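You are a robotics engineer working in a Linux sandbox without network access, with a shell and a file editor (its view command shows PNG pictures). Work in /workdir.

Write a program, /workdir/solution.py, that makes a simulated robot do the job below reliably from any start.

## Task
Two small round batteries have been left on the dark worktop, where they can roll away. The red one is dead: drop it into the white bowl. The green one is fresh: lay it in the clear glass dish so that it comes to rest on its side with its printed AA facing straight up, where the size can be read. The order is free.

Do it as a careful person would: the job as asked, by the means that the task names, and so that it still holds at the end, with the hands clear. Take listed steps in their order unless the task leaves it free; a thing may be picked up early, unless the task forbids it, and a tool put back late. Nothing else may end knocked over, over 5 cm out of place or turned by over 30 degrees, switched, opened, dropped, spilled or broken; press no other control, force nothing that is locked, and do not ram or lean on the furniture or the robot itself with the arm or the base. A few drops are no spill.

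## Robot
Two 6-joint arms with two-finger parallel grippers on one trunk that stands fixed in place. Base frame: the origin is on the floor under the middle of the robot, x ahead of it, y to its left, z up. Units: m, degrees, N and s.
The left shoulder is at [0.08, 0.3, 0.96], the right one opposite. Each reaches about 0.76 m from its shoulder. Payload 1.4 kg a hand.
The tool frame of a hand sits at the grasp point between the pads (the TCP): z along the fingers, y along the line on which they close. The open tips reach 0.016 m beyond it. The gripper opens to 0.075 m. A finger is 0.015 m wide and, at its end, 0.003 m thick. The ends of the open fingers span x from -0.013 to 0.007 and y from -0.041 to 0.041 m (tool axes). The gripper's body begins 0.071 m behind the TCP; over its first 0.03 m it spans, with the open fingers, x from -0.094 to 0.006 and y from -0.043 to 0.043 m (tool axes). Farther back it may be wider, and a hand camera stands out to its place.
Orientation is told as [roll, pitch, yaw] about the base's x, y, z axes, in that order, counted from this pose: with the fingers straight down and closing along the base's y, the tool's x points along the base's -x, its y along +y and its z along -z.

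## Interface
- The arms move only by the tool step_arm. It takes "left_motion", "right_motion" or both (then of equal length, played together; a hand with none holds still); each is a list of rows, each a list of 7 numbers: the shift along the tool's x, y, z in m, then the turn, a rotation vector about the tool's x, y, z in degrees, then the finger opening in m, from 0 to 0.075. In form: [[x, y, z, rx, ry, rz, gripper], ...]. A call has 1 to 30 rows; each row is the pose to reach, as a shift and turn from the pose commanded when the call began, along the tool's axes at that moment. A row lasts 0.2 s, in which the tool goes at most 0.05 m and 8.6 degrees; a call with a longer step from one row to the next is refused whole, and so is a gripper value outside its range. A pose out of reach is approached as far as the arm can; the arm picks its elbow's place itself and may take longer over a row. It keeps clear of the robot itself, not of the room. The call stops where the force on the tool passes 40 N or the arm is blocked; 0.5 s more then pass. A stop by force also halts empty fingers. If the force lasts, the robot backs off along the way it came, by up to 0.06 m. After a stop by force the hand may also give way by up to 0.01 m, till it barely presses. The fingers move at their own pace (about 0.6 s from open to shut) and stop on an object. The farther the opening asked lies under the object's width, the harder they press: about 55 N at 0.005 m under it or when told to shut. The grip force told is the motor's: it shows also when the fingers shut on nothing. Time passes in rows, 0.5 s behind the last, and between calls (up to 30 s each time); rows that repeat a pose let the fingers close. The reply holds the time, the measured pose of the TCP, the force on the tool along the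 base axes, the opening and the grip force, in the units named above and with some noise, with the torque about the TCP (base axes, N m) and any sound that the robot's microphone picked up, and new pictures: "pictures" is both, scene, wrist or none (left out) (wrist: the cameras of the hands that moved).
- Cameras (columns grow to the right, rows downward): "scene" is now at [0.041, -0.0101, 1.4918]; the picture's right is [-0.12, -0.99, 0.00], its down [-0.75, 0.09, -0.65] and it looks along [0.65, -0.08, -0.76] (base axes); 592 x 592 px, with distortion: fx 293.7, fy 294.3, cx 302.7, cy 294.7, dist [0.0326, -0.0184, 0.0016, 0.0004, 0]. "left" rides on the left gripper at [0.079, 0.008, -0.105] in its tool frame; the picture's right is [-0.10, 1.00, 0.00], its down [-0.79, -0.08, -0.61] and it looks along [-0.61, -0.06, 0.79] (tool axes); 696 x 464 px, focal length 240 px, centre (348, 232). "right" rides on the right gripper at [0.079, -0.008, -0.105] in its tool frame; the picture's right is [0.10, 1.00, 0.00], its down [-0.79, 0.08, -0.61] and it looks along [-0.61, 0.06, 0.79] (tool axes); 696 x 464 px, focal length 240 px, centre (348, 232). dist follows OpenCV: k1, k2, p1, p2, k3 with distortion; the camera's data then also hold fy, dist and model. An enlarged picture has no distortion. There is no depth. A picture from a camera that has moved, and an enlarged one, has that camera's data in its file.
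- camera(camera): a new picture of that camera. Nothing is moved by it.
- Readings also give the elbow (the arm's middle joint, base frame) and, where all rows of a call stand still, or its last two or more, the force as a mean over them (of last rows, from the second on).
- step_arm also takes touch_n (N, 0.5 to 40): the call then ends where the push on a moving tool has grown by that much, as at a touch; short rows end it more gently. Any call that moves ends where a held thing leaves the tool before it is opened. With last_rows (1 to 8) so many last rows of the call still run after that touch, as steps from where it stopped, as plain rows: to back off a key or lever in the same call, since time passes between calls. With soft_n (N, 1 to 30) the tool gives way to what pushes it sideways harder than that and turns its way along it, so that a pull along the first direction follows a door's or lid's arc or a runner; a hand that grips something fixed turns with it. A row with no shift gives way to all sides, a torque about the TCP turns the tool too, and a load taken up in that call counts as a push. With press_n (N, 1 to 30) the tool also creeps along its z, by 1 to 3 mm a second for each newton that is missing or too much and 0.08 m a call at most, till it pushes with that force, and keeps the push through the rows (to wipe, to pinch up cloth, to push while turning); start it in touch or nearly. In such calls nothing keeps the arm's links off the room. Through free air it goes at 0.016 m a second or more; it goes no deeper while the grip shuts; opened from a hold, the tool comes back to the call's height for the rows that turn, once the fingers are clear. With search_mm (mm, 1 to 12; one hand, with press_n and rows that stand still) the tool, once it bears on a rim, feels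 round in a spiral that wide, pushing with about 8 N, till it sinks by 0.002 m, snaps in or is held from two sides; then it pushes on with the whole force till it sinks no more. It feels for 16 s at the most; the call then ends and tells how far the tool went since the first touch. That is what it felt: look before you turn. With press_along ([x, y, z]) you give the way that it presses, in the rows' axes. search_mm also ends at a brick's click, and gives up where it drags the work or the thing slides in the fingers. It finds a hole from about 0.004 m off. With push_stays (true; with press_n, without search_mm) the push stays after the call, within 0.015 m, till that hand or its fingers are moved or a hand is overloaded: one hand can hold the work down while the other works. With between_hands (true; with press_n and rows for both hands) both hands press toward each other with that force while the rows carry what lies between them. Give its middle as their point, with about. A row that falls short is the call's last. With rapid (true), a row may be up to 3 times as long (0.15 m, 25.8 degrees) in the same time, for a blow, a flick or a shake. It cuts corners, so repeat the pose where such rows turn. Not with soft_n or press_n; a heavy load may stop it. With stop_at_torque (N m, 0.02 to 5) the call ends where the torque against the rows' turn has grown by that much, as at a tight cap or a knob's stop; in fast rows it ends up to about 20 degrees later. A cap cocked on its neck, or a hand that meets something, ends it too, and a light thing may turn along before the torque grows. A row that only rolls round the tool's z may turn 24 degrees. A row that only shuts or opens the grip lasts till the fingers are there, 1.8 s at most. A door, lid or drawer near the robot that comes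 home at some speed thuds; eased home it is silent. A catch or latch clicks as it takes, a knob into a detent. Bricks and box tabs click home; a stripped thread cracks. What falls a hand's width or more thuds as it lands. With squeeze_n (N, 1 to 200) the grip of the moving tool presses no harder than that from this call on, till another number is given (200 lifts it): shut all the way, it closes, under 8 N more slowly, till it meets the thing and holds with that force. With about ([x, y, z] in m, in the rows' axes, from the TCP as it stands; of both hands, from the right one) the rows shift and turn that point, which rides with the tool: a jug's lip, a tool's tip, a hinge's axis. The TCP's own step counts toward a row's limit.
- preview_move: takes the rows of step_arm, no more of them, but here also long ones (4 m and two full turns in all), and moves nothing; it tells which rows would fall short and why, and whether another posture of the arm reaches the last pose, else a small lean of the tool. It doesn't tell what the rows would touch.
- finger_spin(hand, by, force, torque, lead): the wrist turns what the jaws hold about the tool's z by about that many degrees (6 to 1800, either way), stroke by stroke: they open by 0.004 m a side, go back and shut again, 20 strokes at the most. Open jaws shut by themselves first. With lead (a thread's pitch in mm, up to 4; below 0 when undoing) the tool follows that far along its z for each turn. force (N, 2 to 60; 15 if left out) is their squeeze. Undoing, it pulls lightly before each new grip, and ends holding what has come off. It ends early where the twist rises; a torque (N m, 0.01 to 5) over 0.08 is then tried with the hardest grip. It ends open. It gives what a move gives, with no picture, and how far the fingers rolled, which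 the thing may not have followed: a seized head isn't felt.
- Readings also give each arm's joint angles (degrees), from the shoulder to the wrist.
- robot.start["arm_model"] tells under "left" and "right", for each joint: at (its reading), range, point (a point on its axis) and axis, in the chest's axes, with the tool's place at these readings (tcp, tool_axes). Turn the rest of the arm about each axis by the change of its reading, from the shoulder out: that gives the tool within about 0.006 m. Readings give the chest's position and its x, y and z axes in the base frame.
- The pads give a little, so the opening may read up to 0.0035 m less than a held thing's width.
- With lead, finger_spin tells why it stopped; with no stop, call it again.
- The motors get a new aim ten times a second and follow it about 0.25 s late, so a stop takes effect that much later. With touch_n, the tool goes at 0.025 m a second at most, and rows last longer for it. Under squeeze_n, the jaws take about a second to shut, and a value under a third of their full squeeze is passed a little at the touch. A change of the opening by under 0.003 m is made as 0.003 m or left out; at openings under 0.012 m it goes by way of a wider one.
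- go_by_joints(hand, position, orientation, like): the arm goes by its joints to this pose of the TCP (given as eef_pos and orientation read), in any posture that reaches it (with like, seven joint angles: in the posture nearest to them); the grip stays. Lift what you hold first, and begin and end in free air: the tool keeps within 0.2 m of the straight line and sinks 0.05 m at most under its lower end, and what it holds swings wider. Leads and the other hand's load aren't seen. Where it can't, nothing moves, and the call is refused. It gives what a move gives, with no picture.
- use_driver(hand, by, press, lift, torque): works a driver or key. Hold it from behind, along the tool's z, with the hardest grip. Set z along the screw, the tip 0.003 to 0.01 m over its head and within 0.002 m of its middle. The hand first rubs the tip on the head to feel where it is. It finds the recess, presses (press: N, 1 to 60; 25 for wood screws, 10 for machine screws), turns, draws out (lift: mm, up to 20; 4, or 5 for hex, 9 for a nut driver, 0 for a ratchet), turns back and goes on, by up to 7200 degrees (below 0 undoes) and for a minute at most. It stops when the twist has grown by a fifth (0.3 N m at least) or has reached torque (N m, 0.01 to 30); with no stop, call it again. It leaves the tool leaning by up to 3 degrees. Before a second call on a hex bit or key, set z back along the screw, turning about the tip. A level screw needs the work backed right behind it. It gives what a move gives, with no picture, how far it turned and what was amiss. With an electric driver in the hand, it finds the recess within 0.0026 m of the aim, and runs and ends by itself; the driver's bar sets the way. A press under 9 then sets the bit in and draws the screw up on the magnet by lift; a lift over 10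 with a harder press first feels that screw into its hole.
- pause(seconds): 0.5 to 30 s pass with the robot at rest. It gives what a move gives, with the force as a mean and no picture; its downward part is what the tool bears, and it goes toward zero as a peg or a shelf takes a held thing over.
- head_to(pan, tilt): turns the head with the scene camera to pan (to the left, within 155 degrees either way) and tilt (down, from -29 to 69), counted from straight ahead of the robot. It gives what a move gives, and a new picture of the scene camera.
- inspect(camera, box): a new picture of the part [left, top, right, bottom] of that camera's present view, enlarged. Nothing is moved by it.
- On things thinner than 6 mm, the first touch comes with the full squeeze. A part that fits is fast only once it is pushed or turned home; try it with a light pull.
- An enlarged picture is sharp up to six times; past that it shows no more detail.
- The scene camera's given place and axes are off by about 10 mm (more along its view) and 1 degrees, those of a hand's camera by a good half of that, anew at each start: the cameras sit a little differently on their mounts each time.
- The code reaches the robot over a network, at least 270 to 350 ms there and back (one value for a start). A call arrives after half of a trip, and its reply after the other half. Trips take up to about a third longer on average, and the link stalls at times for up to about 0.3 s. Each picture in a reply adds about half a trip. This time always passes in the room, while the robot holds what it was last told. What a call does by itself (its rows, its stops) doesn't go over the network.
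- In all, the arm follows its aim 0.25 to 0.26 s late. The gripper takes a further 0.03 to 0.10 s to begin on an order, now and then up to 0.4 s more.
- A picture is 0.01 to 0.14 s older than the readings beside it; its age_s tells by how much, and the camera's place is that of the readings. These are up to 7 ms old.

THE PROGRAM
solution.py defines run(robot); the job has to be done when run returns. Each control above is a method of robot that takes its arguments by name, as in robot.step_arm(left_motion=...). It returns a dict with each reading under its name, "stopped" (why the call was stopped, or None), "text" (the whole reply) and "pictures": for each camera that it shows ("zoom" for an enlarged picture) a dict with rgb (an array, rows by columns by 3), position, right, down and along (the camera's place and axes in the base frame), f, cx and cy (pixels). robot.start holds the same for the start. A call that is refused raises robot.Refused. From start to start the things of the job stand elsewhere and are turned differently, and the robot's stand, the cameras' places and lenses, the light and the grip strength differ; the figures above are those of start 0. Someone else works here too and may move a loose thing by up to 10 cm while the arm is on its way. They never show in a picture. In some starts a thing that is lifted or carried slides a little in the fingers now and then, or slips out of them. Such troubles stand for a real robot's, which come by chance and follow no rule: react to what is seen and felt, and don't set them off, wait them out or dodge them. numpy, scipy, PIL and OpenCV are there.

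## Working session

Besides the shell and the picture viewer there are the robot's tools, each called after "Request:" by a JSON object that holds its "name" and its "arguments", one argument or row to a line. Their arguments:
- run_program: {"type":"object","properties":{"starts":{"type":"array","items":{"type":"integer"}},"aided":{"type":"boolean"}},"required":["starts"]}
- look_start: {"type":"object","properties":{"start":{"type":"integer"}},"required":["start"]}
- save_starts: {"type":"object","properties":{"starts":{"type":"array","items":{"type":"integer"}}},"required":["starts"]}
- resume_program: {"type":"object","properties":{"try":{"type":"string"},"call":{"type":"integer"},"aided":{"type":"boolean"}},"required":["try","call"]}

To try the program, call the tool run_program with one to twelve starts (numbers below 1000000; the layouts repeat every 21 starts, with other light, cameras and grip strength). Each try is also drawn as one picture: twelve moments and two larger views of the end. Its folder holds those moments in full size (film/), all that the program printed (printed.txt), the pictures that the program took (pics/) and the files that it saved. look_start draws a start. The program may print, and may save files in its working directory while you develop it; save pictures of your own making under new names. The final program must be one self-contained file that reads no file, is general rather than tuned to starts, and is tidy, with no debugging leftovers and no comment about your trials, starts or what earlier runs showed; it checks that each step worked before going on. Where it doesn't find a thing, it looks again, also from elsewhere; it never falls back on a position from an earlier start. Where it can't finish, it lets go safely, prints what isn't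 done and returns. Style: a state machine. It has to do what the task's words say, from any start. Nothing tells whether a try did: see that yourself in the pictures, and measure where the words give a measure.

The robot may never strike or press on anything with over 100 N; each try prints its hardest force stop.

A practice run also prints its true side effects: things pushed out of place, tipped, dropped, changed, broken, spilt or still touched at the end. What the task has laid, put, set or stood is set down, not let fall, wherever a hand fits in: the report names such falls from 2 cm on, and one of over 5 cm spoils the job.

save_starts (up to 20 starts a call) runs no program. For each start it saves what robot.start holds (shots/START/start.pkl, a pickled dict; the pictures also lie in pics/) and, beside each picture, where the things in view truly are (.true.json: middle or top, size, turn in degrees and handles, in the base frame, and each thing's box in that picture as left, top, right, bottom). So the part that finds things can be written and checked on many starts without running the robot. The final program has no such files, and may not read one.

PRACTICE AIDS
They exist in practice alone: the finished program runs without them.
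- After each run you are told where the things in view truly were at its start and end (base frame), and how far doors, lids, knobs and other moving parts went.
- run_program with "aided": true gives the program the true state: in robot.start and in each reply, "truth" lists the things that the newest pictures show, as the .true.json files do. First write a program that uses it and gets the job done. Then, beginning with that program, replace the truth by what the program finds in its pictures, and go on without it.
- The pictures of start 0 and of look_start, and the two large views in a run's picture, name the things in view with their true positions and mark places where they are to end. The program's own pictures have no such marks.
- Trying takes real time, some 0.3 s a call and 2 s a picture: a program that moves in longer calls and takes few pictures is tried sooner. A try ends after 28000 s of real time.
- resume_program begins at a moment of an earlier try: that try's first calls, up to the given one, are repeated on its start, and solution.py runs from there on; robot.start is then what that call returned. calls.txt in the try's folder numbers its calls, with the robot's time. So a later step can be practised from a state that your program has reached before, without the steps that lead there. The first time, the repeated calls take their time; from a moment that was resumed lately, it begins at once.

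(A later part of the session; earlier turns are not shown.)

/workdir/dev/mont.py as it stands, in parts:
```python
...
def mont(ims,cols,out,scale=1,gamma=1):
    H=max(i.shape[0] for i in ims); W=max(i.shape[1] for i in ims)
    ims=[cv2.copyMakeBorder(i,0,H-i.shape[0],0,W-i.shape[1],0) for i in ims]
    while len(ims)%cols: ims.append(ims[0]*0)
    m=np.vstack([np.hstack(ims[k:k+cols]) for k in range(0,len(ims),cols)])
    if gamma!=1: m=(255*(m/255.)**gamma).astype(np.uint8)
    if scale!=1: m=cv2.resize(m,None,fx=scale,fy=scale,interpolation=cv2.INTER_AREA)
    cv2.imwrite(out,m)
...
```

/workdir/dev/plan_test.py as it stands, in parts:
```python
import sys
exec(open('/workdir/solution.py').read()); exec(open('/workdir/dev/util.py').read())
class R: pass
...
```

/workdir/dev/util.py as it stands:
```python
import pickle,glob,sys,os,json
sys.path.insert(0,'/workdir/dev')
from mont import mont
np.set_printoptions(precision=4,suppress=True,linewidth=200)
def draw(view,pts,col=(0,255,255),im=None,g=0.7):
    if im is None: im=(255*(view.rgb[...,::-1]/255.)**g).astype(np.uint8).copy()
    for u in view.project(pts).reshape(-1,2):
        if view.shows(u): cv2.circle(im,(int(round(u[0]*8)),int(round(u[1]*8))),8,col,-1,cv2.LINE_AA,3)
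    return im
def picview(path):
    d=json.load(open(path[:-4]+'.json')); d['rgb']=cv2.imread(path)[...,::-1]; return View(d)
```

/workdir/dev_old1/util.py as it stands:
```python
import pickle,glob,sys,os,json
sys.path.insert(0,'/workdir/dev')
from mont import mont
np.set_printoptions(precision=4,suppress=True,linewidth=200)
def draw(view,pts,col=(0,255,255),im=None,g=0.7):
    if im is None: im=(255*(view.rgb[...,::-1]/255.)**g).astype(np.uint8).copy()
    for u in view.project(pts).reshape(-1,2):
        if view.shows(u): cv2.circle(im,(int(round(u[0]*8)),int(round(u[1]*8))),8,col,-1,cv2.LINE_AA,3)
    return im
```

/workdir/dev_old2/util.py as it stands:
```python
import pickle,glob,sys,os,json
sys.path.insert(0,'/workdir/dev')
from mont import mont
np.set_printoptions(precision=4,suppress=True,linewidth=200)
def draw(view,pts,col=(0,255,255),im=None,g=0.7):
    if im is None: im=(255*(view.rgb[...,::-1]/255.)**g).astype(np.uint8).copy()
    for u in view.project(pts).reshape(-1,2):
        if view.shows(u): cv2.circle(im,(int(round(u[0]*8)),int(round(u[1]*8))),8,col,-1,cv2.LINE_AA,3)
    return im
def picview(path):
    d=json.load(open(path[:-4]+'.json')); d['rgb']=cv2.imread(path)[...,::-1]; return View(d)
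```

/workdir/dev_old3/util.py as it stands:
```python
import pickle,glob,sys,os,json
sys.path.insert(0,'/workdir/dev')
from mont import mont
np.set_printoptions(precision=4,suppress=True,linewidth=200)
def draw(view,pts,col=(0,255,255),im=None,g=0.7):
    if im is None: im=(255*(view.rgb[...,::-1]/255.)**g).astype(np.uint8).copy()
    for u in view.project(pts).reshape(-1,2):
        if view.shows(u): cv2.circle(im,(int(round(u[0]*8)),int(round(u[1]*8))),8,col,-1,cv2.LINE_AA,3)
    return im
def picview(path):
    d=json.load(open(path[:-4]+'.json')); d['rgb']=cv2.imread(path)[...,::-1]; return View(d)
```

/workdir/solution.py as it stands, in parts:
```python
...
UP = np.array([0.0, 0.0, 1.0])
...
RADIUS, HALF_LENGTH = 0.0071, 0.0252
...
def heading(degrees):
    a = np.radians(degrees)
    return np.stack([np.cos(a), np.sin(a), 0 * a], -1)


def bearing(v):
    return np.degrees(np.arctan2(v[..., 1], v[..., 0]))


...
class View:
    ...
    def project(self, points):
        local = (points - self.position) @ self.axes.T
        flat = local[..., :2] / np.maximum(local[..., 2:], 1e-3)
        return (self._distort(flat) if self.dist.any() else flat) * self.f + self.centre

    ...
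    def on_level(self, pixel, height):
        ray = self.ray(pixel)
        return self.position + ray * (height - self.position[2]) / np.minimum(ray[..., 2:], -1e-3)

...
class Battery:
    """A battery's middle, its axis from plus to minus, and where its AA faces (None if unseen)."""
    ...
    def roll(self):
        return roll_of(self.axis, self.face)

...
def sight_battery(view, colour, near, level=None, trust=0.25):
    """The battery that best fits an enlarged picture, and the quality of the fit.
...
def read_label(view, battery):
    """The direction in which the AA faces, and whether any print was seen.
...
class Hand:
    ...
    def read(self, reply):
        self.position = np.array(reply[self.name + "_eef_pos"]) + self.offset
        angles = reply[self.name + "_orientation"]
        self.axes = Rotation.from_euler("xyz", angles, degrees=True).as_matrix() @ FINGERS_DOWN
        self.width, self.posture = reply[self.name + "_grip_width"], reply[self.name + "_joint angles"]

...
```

Request:
{"name": "run_program", "arguments": {
  "starts": [210,211,212,213,214,215,216,217,218,219,220]
}}

```text
start 210: the program ran to its end; ended at 366 s after 170 calls; force stops 0; side effects: none; picture: runs/018_start210/film.png
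truly, at the start (base frame, m): aa battery middle [0.597, -0.011, 0.912], turned -85.0 degrees; glass dish top [0.539, -0.312, 0.91], turned 112.0 degrees; aa battery middle [0.443, 0.003, 0.912], turned -140.0 degrees; bowl top [0.485, 0.251, 0.912], turned -5.0 degrees; white breakfast bowl middle [0.485, 0.251, 0.936], turned -5.0 degrees; glass dish middle [0.539, -0.312, 0.928], turned 112.0 degrees; coffee tally sheet middle [0.56, -0.475, 0.905], its own corners [[0.421, -0.375, 0.905], [0.429, -0.585, 0.905], [0.699, -0.575, 0.905], [0.691, -0.365, 0.906]], 100% lying open; pen middle [0.578, -0.449, 0.909], turned -165.0 degrees; oven temperature dial middle [0.369, 0.63, 0.805], turned to -0.0 degrees (shut 0.0, open 260.0); mild coffee pod middle [0.667, -0.112, 0.922], turned 176.0 degrees; red onion middle [0.497, -0.667, 0.963], turned -50.0 degrees; drip grid middle [0.723, -0.275, 0.925], turned -90.0 degrees; cutlery drawer middle [0.618, -0.015, 0.792], slid to 0.0 (shut 0.0, open 0.44); mild coffee pod middle [0.666, -0.057, 0.922], turned 178.0 degrees; red onion middle [0.464, -0.712, 0.947], turned 155.0 degrees
truly, at the end (base frame, m): aa battery middle [0.537, -0.303, 0.917], turned 89.0 degrees; glass dish top [0.539, -0.312, 0.91], turned 112.0 degrees; aa battery middle [0.486, 0.242, 0.919], turned -107.0 degrees; bowl top [0.485, 0.251, 0.912], turned -5.0 degrees; white breakfast bowl middle [0.485, 0.251, 0.936], turned -5.0 degrees; red onion middle [0.497, -0.667, 0.963], turned -50.0 degrees; red onion middle [0.464, -0.712, 0.947], turned 155.0 degrees; coffee tally sheet middle [0.56, -0.475, 0.905], its own corners [[0.421, -0.375, 0.905], [0.429, -0.585, 0.905], [0.699, -0.575, 0.905], [0.691, -0.365, 0.906]], 100% lying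 open; glass dish middle [0.539, -0.312, 0.928], turned 112.0 degrees; pen middle [0.578, -0.449, 0.909], turned -165.0 degrees; red onion middle [0.463, -0.759, 0.986], turned -152.0 degrees; oven temperature dial middle [0.369, 0.63, 0.805], turned to -0.0 degrees (shut 0.0, open 260.0); red onion middle [0.525, -0.708, 0.938], turned -7.0 degrees; yellow onion middle [0.564, -0.669, 0.946], turned -81.0 degrees; red onion middle [0.526, -0.744, 0.985], turned 141.0 degrees; yellow onion middle [0.442, -0.79, 0.939], turned -176.0 degrees
truly, parts that move: oven temperature dial turns from 0 (shut) to 260 (open) degrees: -0 at the start, -0 to -0 on the way, -0 at the end; cutlery drawer slides from 0 (shut) to 440 (open) mm: 0 at the start, 0 to 0 on the way, 0 at the end; pod chamber lid turns from 0 (shut) to 85 (open) degrees: -0 at the start, -0 to -0 on the way, -0 at the end; small cup key slides from 0 (shut) to 3 (open) mm: -0 at the start, -0 to -0 on the way, -0 at the end; pan drawer slides from 0 (shut) to 440 (open) mm: 0 at the start, 0 to 0 on the way, 0 at the end; large cup key slides from 0 (shut) to 3 (open) mm: -0 at the start, -0 to -0 on the way, -0 at the end

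start 211: the program ran to its end; ended at 218 s after 96 calls; force stops 0; side effects: none; picture: runs/018_start211/film.png
truly, at the start (base frame, m): aa battery middle [0.506, -0.115, 0.912], turned -100.0 degrees; glass dish top [0.487, -0.312, 0.91], turned -150.0 degrees; aa battery middle [0.572, -0.066, 0.912], turned 132.0 degrees; bowl top [0.446, 0.198, 0.912], turned 147.0 degrees; glass dish middle [0.487, -0.312, 0.928], turned -150.0 degrees; oven temperature dial middle [0.369, 0.53, 0.805], turned to -0.0 degrees (shut 0.0, open 260.0); white breakfast bowl middle [0.446, 0.198, 0.936], turned 147.0 degrees; pen middle [0.578, -0.549, 0.909], turned -165.0 degrees; mild coffee pod middle [0.667, -0.212, 0.922], turned 176.0 degrees; cutlery drawer middle [0.618, -0.115, 0.792], slid to 0.0 (shut 0.0, open 0.44); coffee tally sheet middle [0.56, -0.575, 0.905], its own corners [[0.421, -0.475, 0.905], [0.429, -0.685, 0.905], [0.699, -0.675, 0.905], [0.691, -0.465, 0.906]], 100% lying open; mild coffee pod middle [0.666, -0.157, 0.922], turned 178.0 degrees; drip grid middle [0.723, -0.375, 0.925], turned -90.0 degrees; long coffee pod middle [0.724, -0.212, 0.922], turned 178.0 degrees; long coffee pod middle [0.725, -0.158, 0.922], turned -177.0 degrees
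truly, at the end (base frame, m): aa battery middle [0.485, -0.319, 0.917], turned -93.0 degrees; glass dish top [0.487, -0.312, 0.91], turned -150.0 degrees; aa battery middle [0.44, 0.205, 0.919], turned 172.0 degrees; bowl top [0.446, 0.198, 0.912], turned 147.0 degrees; glass dish middle [0.487, -0.312, 0.928], turned -150.0 degrees; oven temperature dial middle [0.369, 0.53, 0.805], turned to -0.0 degrees (shut 0.0, open 260.0); white breakfast bowl middle [0.446, 0.198, 0.936], turned 147.0 degrees; coffee tally sheet middle [0.56, -0.575, 0.905], its own corners [[0.421, -0.475, 0.905], [0.429, -0.685, 0.905], [0.699, -0.675, 0.905], [0.691, -0.465, 0.906]], 100% lying open; pen middle [0.578, -0.549, 0.909], turned -165.0 degrees; red onion middle [0.497, -0.767, 0.963], turned -50.0 degrees; red onion middle [0.464, -0.812, 0.947], turned 155.0 degrees
truly, parts that move: oven temperature dial turns from 0 (shut) to 260 (open) degrees: -0 at the start, -0 to -0 on the way, -0 at the end; cutlery drawer slides from 0 (shut) to 440 (open) mm: 0 at the start, 0 to 0 on the way, 0 at the end; pod chamber lid turns from 0 (shut) to 85 (open) degrees: -0 at the start, -0 to -0 on the way, -0 at the end; small cup key slides from 0 (shut) to 3 (open) mm: -0 at the start, -0 to -0 on the way, -0 at the end; pan drawer slides from 0 (shut) to 440 (open) mm: 0 at the start, 0 to 0 on the way, 0 at the end

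start 212: the program ran to its end; ended at 413 s after 186 calls; force stops 0; side effects: none; picture: runs/018_start212/film.png
truly, at the start (base frame, m): aa battery middle [0.412, 0.035, 0.912], turned -164.0 degrees; glass dish top [0.479, -0.196, 0.91], turned 81.0 degrees; aa battery middle [0.469, 0.132, 0.912], turned 50.0 degrees; bowl top [0.629, 0.217, 0.912], turned -96.0 degrees; glass dish middle [0.479, -0.196, 0.928], turned 81.0 degrees; coffee tally sheet middle [0.56, -0.425, 0.905], its own corners [[0.421, -0.325, 0.905], [0.429, -0.535, 0.905], [0.699, -0.525, 0.905], [0.691, -0.315, 0.906]], 100% lying open; pen middle [0.578, -0.399, 0.909], turned -165.0 degrees; white breakfast bowl middle [0.629, 0.217, 0.936], turned -96.0 degrees; red onion middle [0.497, -0.617, 0.963], turned -50.0 degrees; red onion middle [0.464, -0.662, 0.947], turned 155.0 degrees; yellow onion middle [0.564, -0.619, 0.946], turned -81.0 degrees; cutlery drawer middle [0.618, 0.035, 0.792], slid to 0.0 (shut 0.0, open 0.44); drip grid middle [0.723, -0.225, 0.925], turned -90.0 degrees; red onion middle [0.525, -0.658, 0.938], turned -7.0 degrees; mild coffee pod middle [0.667, -0.062, 0.922], turned 176.0 degrees; snack bar middle [0.445, -0.62, 0.629], turned -88.0 degrees
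truly, at the end (base frame, m): aa battery middle [0.477, -0.196, 0.917], turned -87.0 degrees; glass dish top [0.479, -0.196, 0.91], turned 81.0 degrees; aa battery middle [0.628, 0.208, 0.919], turned 76.0 degrees; bowl top [0.629, 0.217, 0.912], turned -96.0 degrees; red onion middle [0.497, -0.617, 0.963], turned -50.0 degrees; red onion middle [0.464, -0.662, 0.947], turned 155.0 degrees; red onion middle [0.463, -0.709, 0.986], turned -152.0 degrees; coffee tally sheet middle [0.56, -0.425, 0.905], its own corners [[0.421, -0.325, 0.905], [0.429, -0.535, 0.905], [0.699, -0.525, 0.905], [0.691, -0.315, 0.906]], 100% lying open; red onion middle [0.525, -0.658, 0.938], turned -7.0 degrees; pen middle [0.578, -0.399, 0.909], turned -165.0 degrees; glass dish middle [0.479, -0.196, 0.928], turned 81.0 degrees; red onion middle [0.526, -0.694, 0.985], turned 141.0 degrees; yellow onion middle [0.564, -0.619, 0.946], turned -81.0 degrees; yellow onion middle [0.442, -0.74, 0.939], turned -176.0 degrees; red onion middle [0.498, -0.709, 0.937], turned -118.0 degrees; oven temperature dial middle [0.369, 0.68, 0.805], turned to -0.0 degrees (shut 0.0, open 260.0)
truly, parts that move: cutlery drawer slides from 0 (shut) to 440 (open) mm: 0 at the start, 0 to 0 on the way, 0 at the end; pod chamber lid turns from 0 (shut) to 85 (open) degrees: -0 at the start, -0 to -0 on the way, -0 at the end; large cup key slides from 0 (shut) to 3 (open) mm: -0 at the start, -0 to -0 on the way, -0 at the end; small cup key slides from 0 (shut) to 3 (open) mm: -0 at the start, -0 to -0 on the way, -0 at the end; oven temperature dial turns from 0 (shut) to 260 (open) degrees: -0 at the start, -0 to -0 on the way, -0 at the end; pan drawer slides from 0 (shut) to 440 (open) mm: 0 at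 the start, 0 to 0 on the way, 0 at the end

start 213: the program ran to its end; ended at 311 s after 144 calls; force stops 0; side effects: none; picture: runs/018_start213/film.png
truly, at the start (base frame, m): aa battery middle [0.439, 0.058, 0.912], turned 58.0 degrees; glass dish top [0.486, -0.189, 0.91], turned 147.0 degrees; aa battery middle [0.603, 0.15, 0.912], turned -36.0 degrees; bowl top [0.516, 0.284, 0.912], turned 140.0 degrees; glass dish middle [0.486, -0.189, 0.928], turned 147.0 degrees; white breakfast bowl middle [0.516, 0.284, 0.936], turned 140.0 degrees; coffee tally sheet middle [0.56, -0.425, 0.905], its own corners [[0.421, -0.325, 0.905], [0.429, -0.535, 0.905], [0.699, -0.525, 0.905], [0.691, -0.315, 0.906]], 100% lying open; pen middle [0.578, -0.399, 0.909], turned -165.0 degrees; red onion middle [0.497, -0.617, 0.963], turned -50.0 degrees; yellow onion middle [0.564, -0.619, 0.946], turned -81.0 degrees; cutlery drawer middle [0.618, 0.035, 0.792], slid to 0.0 (shut 0.0, open 0.44); drip grid middle [0.723, -0.225, 0.925], turned -90.0 degrees; red onion middle [0.525, -0.658, 0.938], turned -7.0 degrees; mild coffee pod middle [0.667, -0.062, 0.922], turned 176.0 degrees; snack bar middle [0.445, -0.62, 0.629], turned -88.0 degrees; snack bar middle [0.445, -0.619, 0.609], turned -90.0 degrees
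truly, at the end (base frame, m): aa battery middle [0.485, -0.184, 0.917], turned 107.0 degrees; glass dish top [0.486, -0.189, 0.91], turned 147.0 degrees; aa battery middle [0.51, 0.277, 0.919], turned 0.0 degrees; bowl top [0.516, 0.284, 0.912], turned 141.0 degrees; red onion middle [0.497, -0.617, 0.963], turned -50.0 degrees; red onion middle [0.464, -0.662, 0.947], turned 155.0 degrees; red onion middle [0.463, -0.709, 0.986], turned -152.0 degrees; white breakfast bowl middle [0.516, 0.284, 0.936], turned 141.0 degrees; coffee tally sheet middle [0.56, -0.425, 0.905], its own corners [[0.421, -0.325, 0.905], [0.429, -0.535, 0.905], [0.699, -0.525, 0.905], [0.691, -0.315, 0.906]], 100% lying open; red onion middle [0.525, -0.658, 0.938], turned -7.0 degrees; red onion middle [0.526, -0.694, 0.985], turned 141.0 degrees; yellow onion middle [0.442, -0.74, 0.939], turned -176.0 degrees; yellow onion middle [0.564, -0.619, 0.946], turned -81.0 degrees; pen middle [0.578, -0.399, 0.909], turned -165.0 degrees; red onion middle [0.498, -0.709, 0.937], turned -118.0 degrees; glass dish middle [0.486, -0.189, 0.928], turned 147.0 degrees
truly, parts that move: cutlery drawer slides from 0 (shut) to 440 (open) mm: 0 at the start, 0 to 0 on the way, 0 at the end; pod chamber lid turns from 0 (shut) to 85 (open) degrees: -0 at the start, -0 to -0 on the way, -0 at the end; large cup key slides from 0 (shut) to 3 (open) mm: -0 at the start, -0 to -0 on the way, -0 at the end; oven temperature dial turns from 0 (shut) to 260 (open) degrees: -0 at the start, -0 to -0 on the way, -0 at the end; pan drawer slides from 0 (shut) to 440 (open) mm: 0 at the start, 0 to 0 on the way, 0 at the end

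start 214: the program ran to its end; ended at 290 s after 132 calls; force stops 0; side effects: none; picture: runs/018_start214/film.png
truly, at the start (base frame, m): aa battery middle [0.506, -0.014, 0.912], turned -177.0 degrees; glass dish top [0.434, -0.17, 0.91], turned -90.0 degrees; aa battery middle [0.449, 0.086, 0.912], turned -165.0 degrees; bowl top [0.598, 0.124, 0.912], turned -84.0 degrees; glass dish middle [0.434, -0.17, 0.928], turned -90.0 degrees; coffee tally sheet middle [0.56, -0.475, 0.905], its own corners [[0.421, -0.375, 0.905], [0.429, -0.585, 0.905], [0.699, -0.575, 0.905], [0.691, -0.365, 0.906]], 100% lying open; pen middle [0.578, -0.449, 0.909], turned -165.0 degrees; oven temperature dial middle [0.369, 0.63, 0.805], turned to -0.0 degrees (shut 0.0, open 260.0); white breakfast bowl middle [0.598, 0.124, 0.936], turned -84.0 degrees; red onion middle [0.497, -0.667, 0.963], turned -50.0 degrees; yellow onion middle [0.564, -0.669, 0.946], turned -81.0 degrees; red onion middle [0.525, -0.708, 0.938], turned -7.0 degrees; snack bar middle [0.445, -0.67, 0.629], turned -88.0 degrees; snack bar middle [0.445, -0.669, 0.609], turned -90.0 degrees; snack bar middle [0.487, -0.671, 0.629], turned -92.0 degrees; drip grid middle [0.723, -0.275, 0.925], turned -90.0 degrees
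truly, at the end (base frame, m): aa battery middle [0.425, -0.151, 0.917], turned -148.0 degrees; glass dish top [0.434, -0.17, 0.91], turned -90.0 degrees; aa battery middle [0.597, 0.122, 0.919], turned 166.0 degrees; bowl top [0.598, 0.124, 0.912], turned -84.0 degrees; red onion middle [0.497, -0.667, 0.963], turned -50.0 degrees; coffee tally sheet middle [0.56, -0.475, 0.905], its own corners [[0.421, -0.375, 0.905], [0.429, -0.585, 0.905], [0.699, -0.575, 0.905], [0.691, -0.365, 0.906]], 100% lying open; red onion middle [0.464, -0.712, 0.947], turned 155.0 degrees; pen middle [0.578, -0.449, 0.909], turned -165.0 degrees; oven temperature dial middle [0.369, 0.63, 0.805], turned to -0.0 degrees (shut 0.0, open 260.0); glass dish middle [0.434, -0.17, 0.928], turned -90.0 degrees; red onion middle [0.525, -0.708, 0.938], turned -7.0 degrees; yellow onion middle [0.564, -0.669, 0.946], turned -81.0 degrees; red onion middle [0.526, -0.744, 0.985], turned 141.0 degrees; yellow onion middle [0.442, -0.79, 0.939], turned -176.0 degrees; red onion middle [0.498, -0.759, 0.937], turned -118.0 degrees; red onion middle [0.413, -0.839, 0.947], turned -106.0 degrees
truly, parts that move: oven temperature dial turns from 0 (shut) to 260 (open) degrees: -0 at the start, -0 to -0 on the way, -0 at the end; pod chamber lid turns from 0 (shut) to 85 (open) degrees: -0 at the start, -0 to -0 on the way, -0 at the end; small cup key slides from 0 (shut) to 3 (open) mm: -0 at the start, -0 to -0 on the way, -0 at the end; large cup key slides from 0 (shut) to 3 (open) mm: -0 at the start, -0 to -0 on the way, -0 at the end; cutlery drawer slides from 0 (shut) to 440 (open) mm: 0 at the start, 0 to 0 on the way, 0 at the end; pan drawer slides from 0 (shut) to 440 (open) mm: 0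 at the start, 0 to 0 on the way, 0 at the end

start 215: the program ran to its end; ended at 439 s after 190 calls; force stops 0; side effects: none; picture: runs/018_start215/film.png
truly, at the start (base frame, m): aa battery middle [0.52, 0.069, 0.912], turned 97.0 degrees; glass dish top [0.391, -0.175, 0.91], turned 136.0 degrees; aa battery middle [0.427, 0.06, 0.912], turned -165.0 degrees; bowl top [0.357, 0.184, 0.912], turned -3.0 degrees; white breakfast bowl middle [0.357, 0.184, 0.936], turned -3.0 degrees; red onion middle [0.447, -0.617, 0.963], turned -50.0 degrees; red onion middle [0.414, -0.662, 0.947], turned 155.0 degrees; red onion middle [0.413, -0.709, 0.986], turned -152.0 degrees; coffee tally sheet middle [0.51, -0.425, 0.905], its own corners [[0.371, -0.325, 0.905], [0.379, -0.535, 0.905], [0.649, -0.525, 0.905], [0.641, -0.315, 0.906]], 100% lying open; red onion middle [0.475, -0.658, 0.938], turned -7.0 degrees; yellow onion middle [0.392, -0.74, 0.939], turned -176.0 degrees; yellow onion middle [0.514, -0.619, 0.946], turned -81.0 degrees; pen middle [0.528, -0.399, 0.909], turned -165.0 degrees; red onion middle [0.476, -0.694, 0.985], turned 141.0 degrees; red onion middle [0.448, -0.709, 0.937], turned -118.0 degrees; glass dish middle [0.391, -0.175, 0.928], turned 136.0 degrees
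truly, at the end (base frame, m): aa battery middle [0.397, -0.174, 0.917], turned 95.0 degrees; glass dish top [0.391, -0.175, 0.91], turned 136.0 degrees; aa battery middle [0.357, 0.186, 0.919], turned -104.0 degrees; bowl top [0.357, 0.184, 0.912], turned -3.0 degrees; red onion middle [0.447, -0.617, 0.963], turned -50.0 degrees; red onion middle [0.414, -0.662, 0.947], turned 155.0 degrees; red onion middle [0.413, -0.709, 0.986], turned -152.0 degrees; coffee tally sheet middle [0.51, -0.425, 0.905], its own corners [[0.371, -0.325, 0.905], [0.379, -0.535, 0.905], [0.649, -0.525, 0.905], [0.641, -0.315, 0.906]], 100% lying open; pen middle [0.528, -0.399, 0.909], turned -165.0 degrees; red onion middle [0.475, -0.658, 0.938], turned -7.0 degrees; yellow onion middle [0.514, -0.619, 0.946], turned -81.0 degrees; red onion middle [0.476, -0.694, 0.985], turned 141.0 degrees; glass dish middle [0.391, -0.175, 0.928], turned 136.0 degrees; yellow onion middle [0.392, -0.74, 0.939], turned -176.0 degrees; red onion middle [0.448, -0.709, 0.937], turned -118.0 degrees; oven temperature dial middle [0.319, 0.68, 0.805], turned to -0.0 degrees (shut 0.0, open 260.0)
truly, parts that move: pod chamber lid turns from 0 (shut) to 85 (open) degrees: -0 at the start, -0 to -0 on the way, -0 at the end; oven temperature dial turns from 0 (shut) to 260 (open) degrees: -0 at the start, -0 to -0 on the way, -0 at the end; large cup key slides from 0 (shut) to 3 (open) mm: -0 at the start, -0 to -0 on the way, -0 at the end; small cup key slides from 0 (shut) to 3 (open) mm: -0 at the start, -0 to -0 on the way, -0 at the end; cutlery drawer slides from 0 (shut) to 440 (open) mm: 0 at the start, 0 to 0 on the way, 0 at the end

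start 216: the program ran to its end; ended at 260 s after 125 calls; force stops 0; side effects: none; picture: runs/018_start216/film.png
truly, at the start (base frame, m): aa battery middle [0.474, -0.017, 0.912], turned 111.0 degrees; glass dish top [0.425, -0.242, 0.91], turned -66.0 degrees; aa battery middle [0.576, 0.039, 0.912], turned -120.0 degrees; bowl top [0.468, 0.178, 0.912], turned -60.0 degrees; white breakfast bowl middle [0.468, 0.178, 0.936], turned -60.0 degrees; red onion middle [0.447, -0.667, 0.963], turned -50.0 degrees; coffee tally sheet middle [0.51, -0.475, 0.905], its own corners [[0.371, -0.375, 0.905], [0.379, -0.585, 0.905], [0.649, -0.575, 0.905], [0.641, -0.365, 0.906]], 100% lying open; glass dish middle [0.425, -0.242, 0.928], turned -66.0 degrees; red onion middle [0.414, -0.712, 0.947], turned 155.0 degrees; pen middle [0.528, -0.449, 0.909], turned -165.0 degrees; red onion middle [0.413, -0.759, 0.986], turned -152.0 degrees; red onion middle [0.475, -0.708, 0.938], turned -7.0 degrees; yellow onion middle [0.514, -0.669, 0.946], turned -81.0 degrees; red onion middle [0.476, -0.744, 0.985], turned 141.0 degrees; yellow onion middle [0.392, -0.79, 0.939], turned -176.0 degrees; red onion middle [0.448, -0.759, 0.937], turned -118.0 degrees
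truly, at the end (base frame, m): aa battery middle [0.429, -0.24, 0.917], turned 91.0 degrees; glass dish top [0.425, -0.242, 0.91], turned -66.0 degrees; aa battery middle [0.473, 0.165, 0.919], turned -135.0 degrees; bowl top [0.468, 0.178, 0.912], turned -60.0 degrees; red onion middle [0.447, -0.667, 0.963], turned -50.0 degrees; coffee tally sheet middle [0.51, -0.475, 0.905], its own corners [[0.371, -0.375, 0.905], [0.379, -0.585, 0.905], [0.649, -0.575, 0.905], [0.641, -0.365, 0.906]], 100% lying open; glass dish middle [0.425, -0.242, 0.928], turned -66.0 degrees; pen middle [0.528, -0.449, 0.909], turned -165.0 degrees; red onion middle [0.414, -0.712, 0.947], turned 155.0 degrees; oven temperature dial middle [0.319, 0.63, 0.805], turned to -0.0 degrees (shut 0.0, open 260.0); red onion middle [0.413, -0.759, 0.986], turned -152.0 degrees; yellow onion middle [0.514, -0.669, 0.946], turned -81.0 degrees; red onion middle [0.475, -0.708, 0.938], turned -7.0 degrees; red onion middle [0.476, -0.744, 0.985], turned 141.0 degrees; white breakfast bowl middle [0.468, 0.178, 0.936], turned -60.0 degrees; yellow onion middle [0.392, -0.79, 0.939], turned -176.0 degrees
truly, parts that move: oven temperature dial turns from 0 (shut) to 260 (open) degrees: -0 at the start, -0 to -0 on the way, -0 at the end; pod chamber lid turns from 0 (shut) to 85 (open) degrees: -0 at the start, -0 to -0 on the way, -0 at the end; small cup key slides from 0 (shut) to 3 (open) mm: -0 at the start, -0 to -0 on the way, -0 at the end; cutlery drawer slides from 0 (shut) to 440 (open) mm: 0 at the start, 0 to 0 on the way, 0 at the end

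start 217: the program ran to its end; ended at 275 s after 121 calls; force stops 0; side effects: none; picture: runs/018_start217/film.png
truly, at the start (base frame, m): aa battery middle [0.443, 0.059, 0.912], turned -74.0 degrees; glass dish top [0.449, -0.135, 0.91], turned 30.0 degrees; aa battery middle [0.553, 0.098, 0.912], turned -38.0 degrees; bowl top [0.467, 0.279, 0.912], turned 97.0 degrees; white breakfast bowl middle [0.467, 0.279, 0.936], turned 97.0 degrees; glass dish middle [0.449, -0.135, 0.928], turned 30.0 degrees; coffee tally sheet middle [0.56, -0.425, 0.905], its own corners [[0.421, -0.325, 0.905], [0.429, -0.535, 0.905], [0.699, -0.525, 0.905], [0.691, -0.315, 0.906]], 100% lying open; pen middle [0.578, -0.399, 0.909], turned -165.0 degrees; red onion middle [0.497, -0.617, 0.963], turned -50.0 degrees; cutlery drawer middle [0.618, 0.035, 0.792], slid to 0.0 (shut 0.0, open 0.44); red onion middle [0.464, -0.662, 0.947], turned 155.0 degrees; yellow onion middle [0.564, -0.619, 0.946], turned -81.0 degrees; red onion middle [0.525, -0.658, 0.938], turned -7.0 degrees; drip grid middle [0.723, -0.225, 0.925], turned -90.0 degrees; snack bar middle [0.445, -0.62, 0.629], turned -88.0 degrees; mild coffee pod middle [0.667, -0.062, 0.922], turned 176.0 degrees
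truly, at the end (base frame, m): aa battery middle [0.426, -0.14, 0.917], turned -95.0 degrees; glass dish top [0.449, -0.135, 0.91], turned 30.0 degrees; aa battery middle [0.468, 0.275, 0.919], turned -2.0 degrees; bowl top [0.467, 0.279, 0.912], turned 98.0 degrees; red onion middle [0.497, -0.617, 0.963], turned -50.0 degrees; white breakfast bowl middle [0.467, 0.279, 0.936], turned 98.0 degrees; red onion middle [0.464, -0.662, 0.947], turned 155.0 degrees; red onion middle [0.463, -0.709, 0.986], turned -152.0 degrees; coffee tally sheet middle [0.56, -0.425, 0.905], its own corners [[0.421, -0.325, 0.905], [0.429, -0.535, 0.905], [0.699, -0.525, 0.905], [0.691, -0.315, 0.906]], 100% lying open; red onion middle [0.525, -0.658, 0.938], turned -7.0 degrees; red onion middle [0.526, -0.694, 0.985], turned 141.0 degrees; yellow onion middle [0.442, -0.74, 0.939], turned -176.0 degrees; yellow onion middle [0.564, -0.619, 0.946], turned -81.0 degrees; red onion middle [0.498, -0.709, 0.937], turned -118.0 degrees; pen middle [0.578, -0.399, 0.909], turned -165.0 degrees; red onion middle [0.413, -0.789, 0.947], turned -106.0 degrees
truly, parts that move: cutlery drawer slides from 0 (shut) to 440 (open) mm: 0 at the start, 0 to 0 on the way, 0 at the end; pod chamber lid turns from 0 (shut) to 85 (open) degrees: -0 at the start, -0 to -0 on the way, -0 at the end; large cup key slides from 0 (shut) to 3 (open) mm: -0 at the start, -0 to -0 on the way, -0 at the end; small cup key slides from 0 (shut) to 3 (open) mm: -0 at the start, -0 to -0 on the way, -0 at the end; oven temperature dial turns from 0 (shut) to 260 (open) degrees: -0 at the start, -0 to -0 on the way, -0 at the end; pan drawer slides from 0 (shut) to 440 (open) mm: 0 at the start, 0 to 0 on the way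, 0 at the end

start 218: the program ran to its end; ended at 225 s after 97 calls; force stops 0; side effects: none; picture: runs/018_start218/film.png
truly, at the start (base frame, m): aa battery middle [0.545, 0.012, 0.912], turned 155.0 degrees; glass dish top [0.431, -0.216, 0.91], turned -25.0 degrees; aa battery middle [0.471, -0.004, 0.912], turned 130.0 degrees; bowl top [0.391, 0.125, 0.912], turned 96.0 degrees; white breakfast bowl middle [0.391, 0.125, 0.936], turned 96.0 degrees; coffee tally sheet middle [0.51, -0.525, 0.905], its own corners [[0.371, -0.425, 0.905], [0.379, -0.635, 0.905], [0.649, -0.625, 0.905], [0.641, -0.415, 0.906]], 100% lying open; pen middle [0.528, -0.499, 0.909], turned -165.0 degrees; red onion middle [0.447, -0.717, 0.963], turned -50.0 degrees; glass dish middle [0.431, -0.216, 0.928], turned -25.0 degrees; red onion middle [0.414, -0.762, 0.947], turned 155.0 degrees; oven temperature dial middle [0.319, 0.58, 0.805], turned to -0.0 degrees (shut 0.0, open 260.0); yellow onion middle [0.514, -0.719, 0.946], turned -81.0 degrees; red onion middle [0.413, -0.809, 0.986], turned -152.0 degrees; red onion middle [0.475, -0.758, 0.938], turned -7.0 degrees; red onion middle [0.476, -0.794, 0.985], turned 141.0 degrees; red onion middle [0.448, -0.809, 0.937], turned -118.0 degrees
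truly, at the end (base frame, m): aa battery middle [0.455, -0.208, 0.917], turned 91.0 degrees; glass dish top [0.431, -0.216, 0.91], turned -25.0 degrees; aa battery middle [0.381, 0.123, 0.919], turned 135.0 degrees; bowl top [0.391, 0.125, 0.912], turned 96.0 degrees; coffee tally sheet middle [0.51, -0.525, 0.905], its own corners [[0.371, -0.425, 0.905], [0.379, -0.635, 0.905], [0.649, -0.625, 0.905], [0.641, -0.415, 0.906]], 100% lying open; oven temperature dial middle [0.319, 0.58, 0.805], turned to -0.0 degrees (shut 0.0, open 260.0); pen middle [0.528, -0.499, 0.909], turned -165.0 degrees; glass dish middle [0.431, -0.216, 0.928], turned -25.0 degrees; red onion middle [0.447, -0.717, 0.963], turned -50.0 degrees; red onion middle [0.414, -0.762, 0.947], turned 155.0 degrees; white breakfast bowl middle [0.391, 0.125, 0.936], turned 96.0 degrees; yellow onion middle [0.514, -0.719, 0.946], turned -81.0 degrees; red onion middle [0.413, -0.809, 0.986], turned -152.0 degrees; pod chamber lid middle [0.679, -0.325, 1.132], turned to -0.0 degrees (shut 0.0, open 85.0); red onion middle [0.448, -0.809, 0.937], turned -118.0 degrees; yellow onion middle [0.392, -0.84, 0.939], turned -176.0 degrees
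truly, parts that move: oven temperature dial turns from 0 (shut) to 260 (open) degrees: -0 at the start, -0 to -0 on the way, -0 at the end; pod chamber lid turns from 0 (shut) to 85 (open) degrees: -0 at the start, -0 to -0 on the way, -0 at the end; small cup key slides from 0 (shut) to 3 (open) mm: -0 at the start, -0 to -0 on the way, -0 at the end; cutlery drawer slides from 0 (shut) to 440 (open) mm: 0 at the start, 0 to 0 on the way, 0 at the end

start 219: the program ran to its end; ended at 175 s after 84 calls; force stops 0; side effects: none; picture: runs/018_start219/film.png
truly, at the start (base frame, m): aa battery middle [0.463, 0.005, 0.912], turned -35.0 degrees; glass dish top [0.483, -0.25, 0.91], turned 150.0 degrees; aa battery middle [0.586, -0.009, 0.912], turned 119.0 degrees; bowl top [0.483, 0.195, 0.912], turned 145.0 degrees; glass dish middle [0.483, -0.25, 0.928], turned 150.0 degrees; white breakfast bowl middle [0.483, 0.195, 0.936], turned 145.0 degrees; oven temperature dial middle [0.369, 0.63, 0.805], turned to -0.0 degrees (shut 0.0, open 260.0); coffee tally sheet middle [0.56, -0.475, 0.905], its own corners [[0.421, -0.375, 0.905], [0.429, -0.585, 0.905], [0.699, -0.575, 0.905], [0.691, -0.365, 0.906]], 100% lying open; pen middle [0.578, -0.449, 0.909], turned -165.0 degrees; mild coffee pod middle [0.667, -0.112, 0.922], turned 176.0 degrees; cutlery drawer middle [0.618, -0.015, 0.792], slid to 0.0 (shut 0.0, open 0.44); mild coffee pod middle [0.666, -0.057, 0.922], turned 178.0 degrees; drip grid middle [0.723, -0.275, 0.925], turned -90.0 degrees; long coffee pod middle [0.724, -0.112, 0.922], turned 178.0 degrees
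truly, at the end (base frame, m): aa battery middle [0.459, -0.252, 0.917], turned -90.0 degrees; glass dish top [0.483, -0.25, 0.91], turned 150.0 degrees; aa battery middle [0.488, 0.196, 0.919], turned 166.0 degrees; bowl top [0.483, 0.195, 0.912], turned 145.0 degrees; red onion middle [0.497, -0.667, 0.963], turned -50.0 degrees; red onion middle [0.464, -0.712, 0.947], turned 155.0 degrees; coffee tally sheet middle [0.56, -0.475, 0.905], its own corners [[0.421, -0.375, 0.905], [0.429, -0.585, 0.905], [0.699, -0.575, 0.905], [0.691, -0.365, 0.906]], 100% lying open; glass dish middle [0.483, -0.25, 0.928], turned 150.0 degrees; red onion middle [0.463, -0.759, 0.986], turned -152.0 degrees; oven temperature dial middle [0.369, 0.63, 0.805], turned to -0.0 degrees (shut 0.0, open 260.0); pen middle [0.578, -0.449, 0.909], turned -165.0 degrees; white breakfast bowl middle [0.483, 0.195, 0.936], turned 145.0 degrees; red onion middle [0.525, -0.708, 0.938], turned -7.0 degrees; yellow onion middle [0.564, -0.669, 0.946], turned -81.0 degrees; red onion middle [0.526, -0.744, 0.985], turned 141.0 degrees; yellow onion middle [0.442, -0.79, 0.939], turned -176.0 degrees
truly, parts that move: oven temperature dial turns from 0 (shut) to 260 (open) degrees: -0 at the start, -0 to -0 on the way, -0 at the end; cutlery drawer slides from 0 (shut) to 440 (open) mm: 0 at the start, 0 to 0 on the way, 0 at the end; pod chamber lid turns from 0 (shut) to 85 (open) degrees: -0 at the start, -0 to -0 on the way, -0 at the end; small cup key slides from 0 (shut) to 3 (open) mm: -0 at the start, -0 to -0 on the way, -0 at the end; pan drawer slides from 0 (shut) to 440 (open) mm: 0 at the start, 0 to 0 on the way, 0 at the end

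start 220: the program ran to its end; ended at 269 s after 122 calls; force stops 0; side effects: none; picture: runs/018_start220/film.png
truly, at the start (base frame, m): aa battery middle [0.508, 0.073, 0.912], turned -75.0 degrees; glass dish top [0.4, -0.182, 0.91], turned 41.0 degrees; aa battery middle [0.363, 0.184, 0.912], turned 178.0 degrees; bowl top [0.484, 0.265, 0.912], turned 82.0 degrees; white breakfast bowl middle [0.484, 0.265, 0.936], turned 82.0 degrees; red onion middle [0.447, -0.617, 0.963], turned -50.0 degrees; red onion middle [0.414, -0.662, 0.947], turned 155.0 degrees; coffee tally sheet middle [0.51, -0.425, 0.905], its own corners [[0.371, -0.325, 0.905], [0.379, -0.535, 0.905], [0.649, -0.525, 0.905], [0.641, -0.315, 0.906]], 100% lying open; red onion middle [0.413, -0.709, 0.986], turned -152.0 degrees; pen middle [0.528, -0.399, 0.909], turned -165.0 degrees; red onion middle [0.475, -0.658, 0.938], turned -7.0 degrees; yellow onion middle [0.514, -0.619, 0.946], turned -81.0 degrees; glass dish middle [0.4, -0.182, 0.928], turned 41.0 degrees; yellow onion middle [0.392, -0.74, 0.939], turned -176.0 degrees; red onion middle [0.476, -0.694, 0.985], turned 141.0 degrees; red onion middle [0.448, -0.709, 0.937], turned -118.0 degrees
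truly, at the end (base frame, m): aa battery middle [0.375, -0.168, 0.917], turned -90.0 degrees; glass dish top [0.4, -0.182, 0.91], turned 41.0 degrees; aa battery middle [0.482, 0.26, 0.919], turned 178.0 degrees; bowl top [0.484, 0.265, 0.912], turned 82.0 degrees; red onion middle [0.447, -0.617, 0.963], turned -50.0 degrees; red onion middle [0.414, -0.662, 0.947], turned 155.0 degrees; coffee tally sheet middle [0.51, -0.425, 0.905], its own corners [[0.371, -0.325, 0.905], [0.379, -0.535, 0.905], [0.649, -0.525, 0.905], [0.641, -0.315, 0.906]], 100% lying open; red onion middle [0.413, -0.709, 0.986], turned -152.0 degrees; pen middle [0.528, -0.399, 0.909], turned -165.0 degrees; glass dish middle [0.4, -0.182, 0.928], turned 41.0 degrees; white breakfast bowl middle [0.484, 0.265, 0.936], turned 82.0 degrees; yellow onion middle [0.514, -0.619, 0.946], turned -81.0 degrees; red onion middle [0.475, -0.658, 0.938], turned -7.0 degrees; red onion middle [0.476, -0.694, 0.985], turned 141.0 degrees; yellow onion middle [0.392, -0.74, 0.939], turned -176.0 degrees; red onion middle [0.448, -0.709, 0.937], turned -118.0 degrees
truly, parts that move: pod chamber lid turns from 0 (shut) to 85 (open) degrees: -0 at the start, -0 to -0 on the way, -0 at the end; large cup key slides from 0 (shut) to 3 (open) mm: -0 at the start, -0 to -0 on the way, -0 at the end; oven temperature dial turns from 0 (shut) to 260 (open) degrees: -0 at the start, -0 to -0 on the way, -0 at the end; small cup key slides from 0 (shut) to 3 (open) mm: -0 at the start, -0 to -0 on the way, -0 at the end; cutlery drawer slides from 0 (shut) to 440 (open) mm: 0 at the start, 0 to 0 on the way, 0 at the end
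```

```bash
cd /workdir; cat dev/mont.py; ls runs/018_start210 runs/018_start210/film; ls runs/018_start210/pics | tail -6; cat runs/018_*/printed.txt; tail -5 runs/018_start210/calls.txt | cut -c1-200; grep -il "left the tool\|thud" runs/018_*/calls.txt
```

```text
import sys,pickle,cv2,numpy as np,glob
def load(f):
    if f.endswith('.png'): return cv2.imread(f)
    o=pickle.load(open(f,'rb')); return list(o['pictures'].values())[0]['rgb'][...,::-1].copy()
def mont(ims,cols,out,scale=1,gamma=1):
    H=max(i.shape[0] for i in ims); W=max(i.shape[1] for i in ims)
    ims=[cv2.copyMakeBorder(i,0,H-i.shape[0],0,W-i.shape[1],0) for i in ims]
    while len(ims)%cols: ims.append(ims[0]*0)
    m=np.vstack([np.hstack(ims[k:k+cols]) for k in range(0,len(ims),cols)])
    if gamma!=1: m=(255*(m/255.)**gamma).astype(np.uint8)
    if scale!=1: m=cv2.resize(m,None,fx=scale,fy=scale,interpolation=cv2.INTER_AREA)
    cv2.imwrite(out,m)
if __name__=='__main__':
    mont([load(f) for f in sys.argv[4:]],int(sys.argv[1]),'/workdir/pics/a.png',float(sys.argv[2]),float(sys.argv[3]))
runs/018_start210:
calls.txt
film
film.png
pics
printed.txt
solution.py

runs/018_start210/film:
00_0s.png
01_29s.png
02_59s.png
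03_79s.png
04_102s.png
05_123s.png
06_152s.png
07_181s.png
08_226s.png
09_269s.png
10_330s.png
11_366s.png
196_scene.json
196_scene.png
197_zoom.json
197_zoom.png
198_zoom.json
198_zoom.png
166 357.6 s step_arm
167 362.5 s step_arm
168 363.9 s head_to
169 365.4 s inspect
170 366.2 s inspect
```

View /workdir/runs/018_start215/film.png

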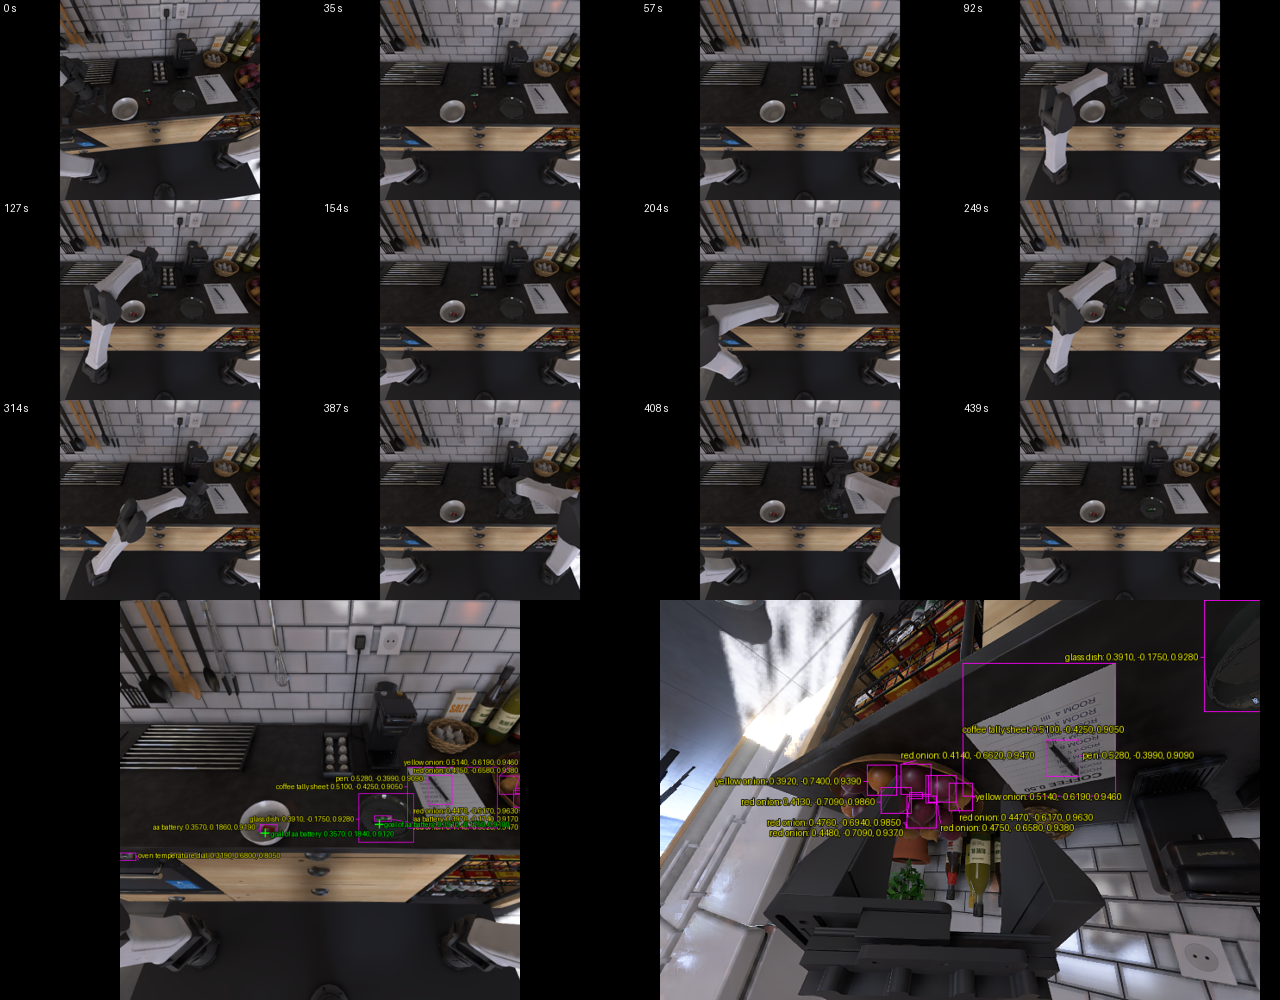

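```bash
cd /workdir; cat > dev/check.py <<'E'
import sys
exec(open('/workdir/solution.py').read()); exec(open('/workdir/dev/util.py').read())
VERBOSE=False
ims=[]
for run in sys.argv[1:]:
    f=sorted(glob.glob(run+'/pics/*_zoom.png'),key=lambda f:int(f.split('/')[-1].split('_')[0]))[-1]; v=picview(f)
    place=v.on_level(v.size/2,0.917)
    b,q=sight_battery(v,'green',Battery(place,heading(0.)),0.917,trust=0); b.face,ok=read_label(v,b)
    print(run[-8:],'fit %.2f roll %.1f'%(q,b.roll()),ok,'yaw %.0f'%bearing(b.axis))
    c=v.project(b.centre); k=3; im=(255*(v.rgb[...,::-1]/255.)**0.6).astype(np.uint8)
    s=np.linalg.norm(v.project(b.centre+0.04*v.axes[0])-c); k=160/s
    M=np.array([[k,0,160-k*c[0]],[0,k,110-k*c[1]]]); im=cv2.warpAffine(im,M,(320,220),flags=cv2.INTER_CUBIC)
    for a in (-0.011,-0.008,0.013,0.016,0.019):
        u=M@np.r_[v.project(b.centre+a*b.axis+RADIUS*UP),1]; cv2.circle(im,(int(round(u[0])),int(round(u[1]))),2,(0,0,255),-1)
    cv2.putText(im,'%s roll %.0f'%(run.split('start')[1],b.roll()),(5,18),0,0.6,(0,255,255),1); ims.append(im)
mont(ims,4,'/workdir/pics/a.png')
E
python3 dev/check.py runs/018_*
```

```text
start210 fit 0.88 roll 4.6 True yaw 89
start211 fit 0.68 roll -162.9 False yaw -93
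start212 fit 0.91 roll 4.7 True yaw -87
start213 fit 0.75 roll 4.1 True yaw 108
start214 fit 0.93 roll 7.2 True yaw -149
start215 fit 0.95 roll -7.4 True yaw 95
start216 fit 0.91 roll 5.2 True yaw 91
start217 fit 0.73 roll 5.4 True yaw -95
start218 fit 0.96 roll 3.7 True yaw 92
start219 fit 0.68 roll 3.7 True yaw -90
start220 fit 0.77 roll 6.2 True yaw -90
```

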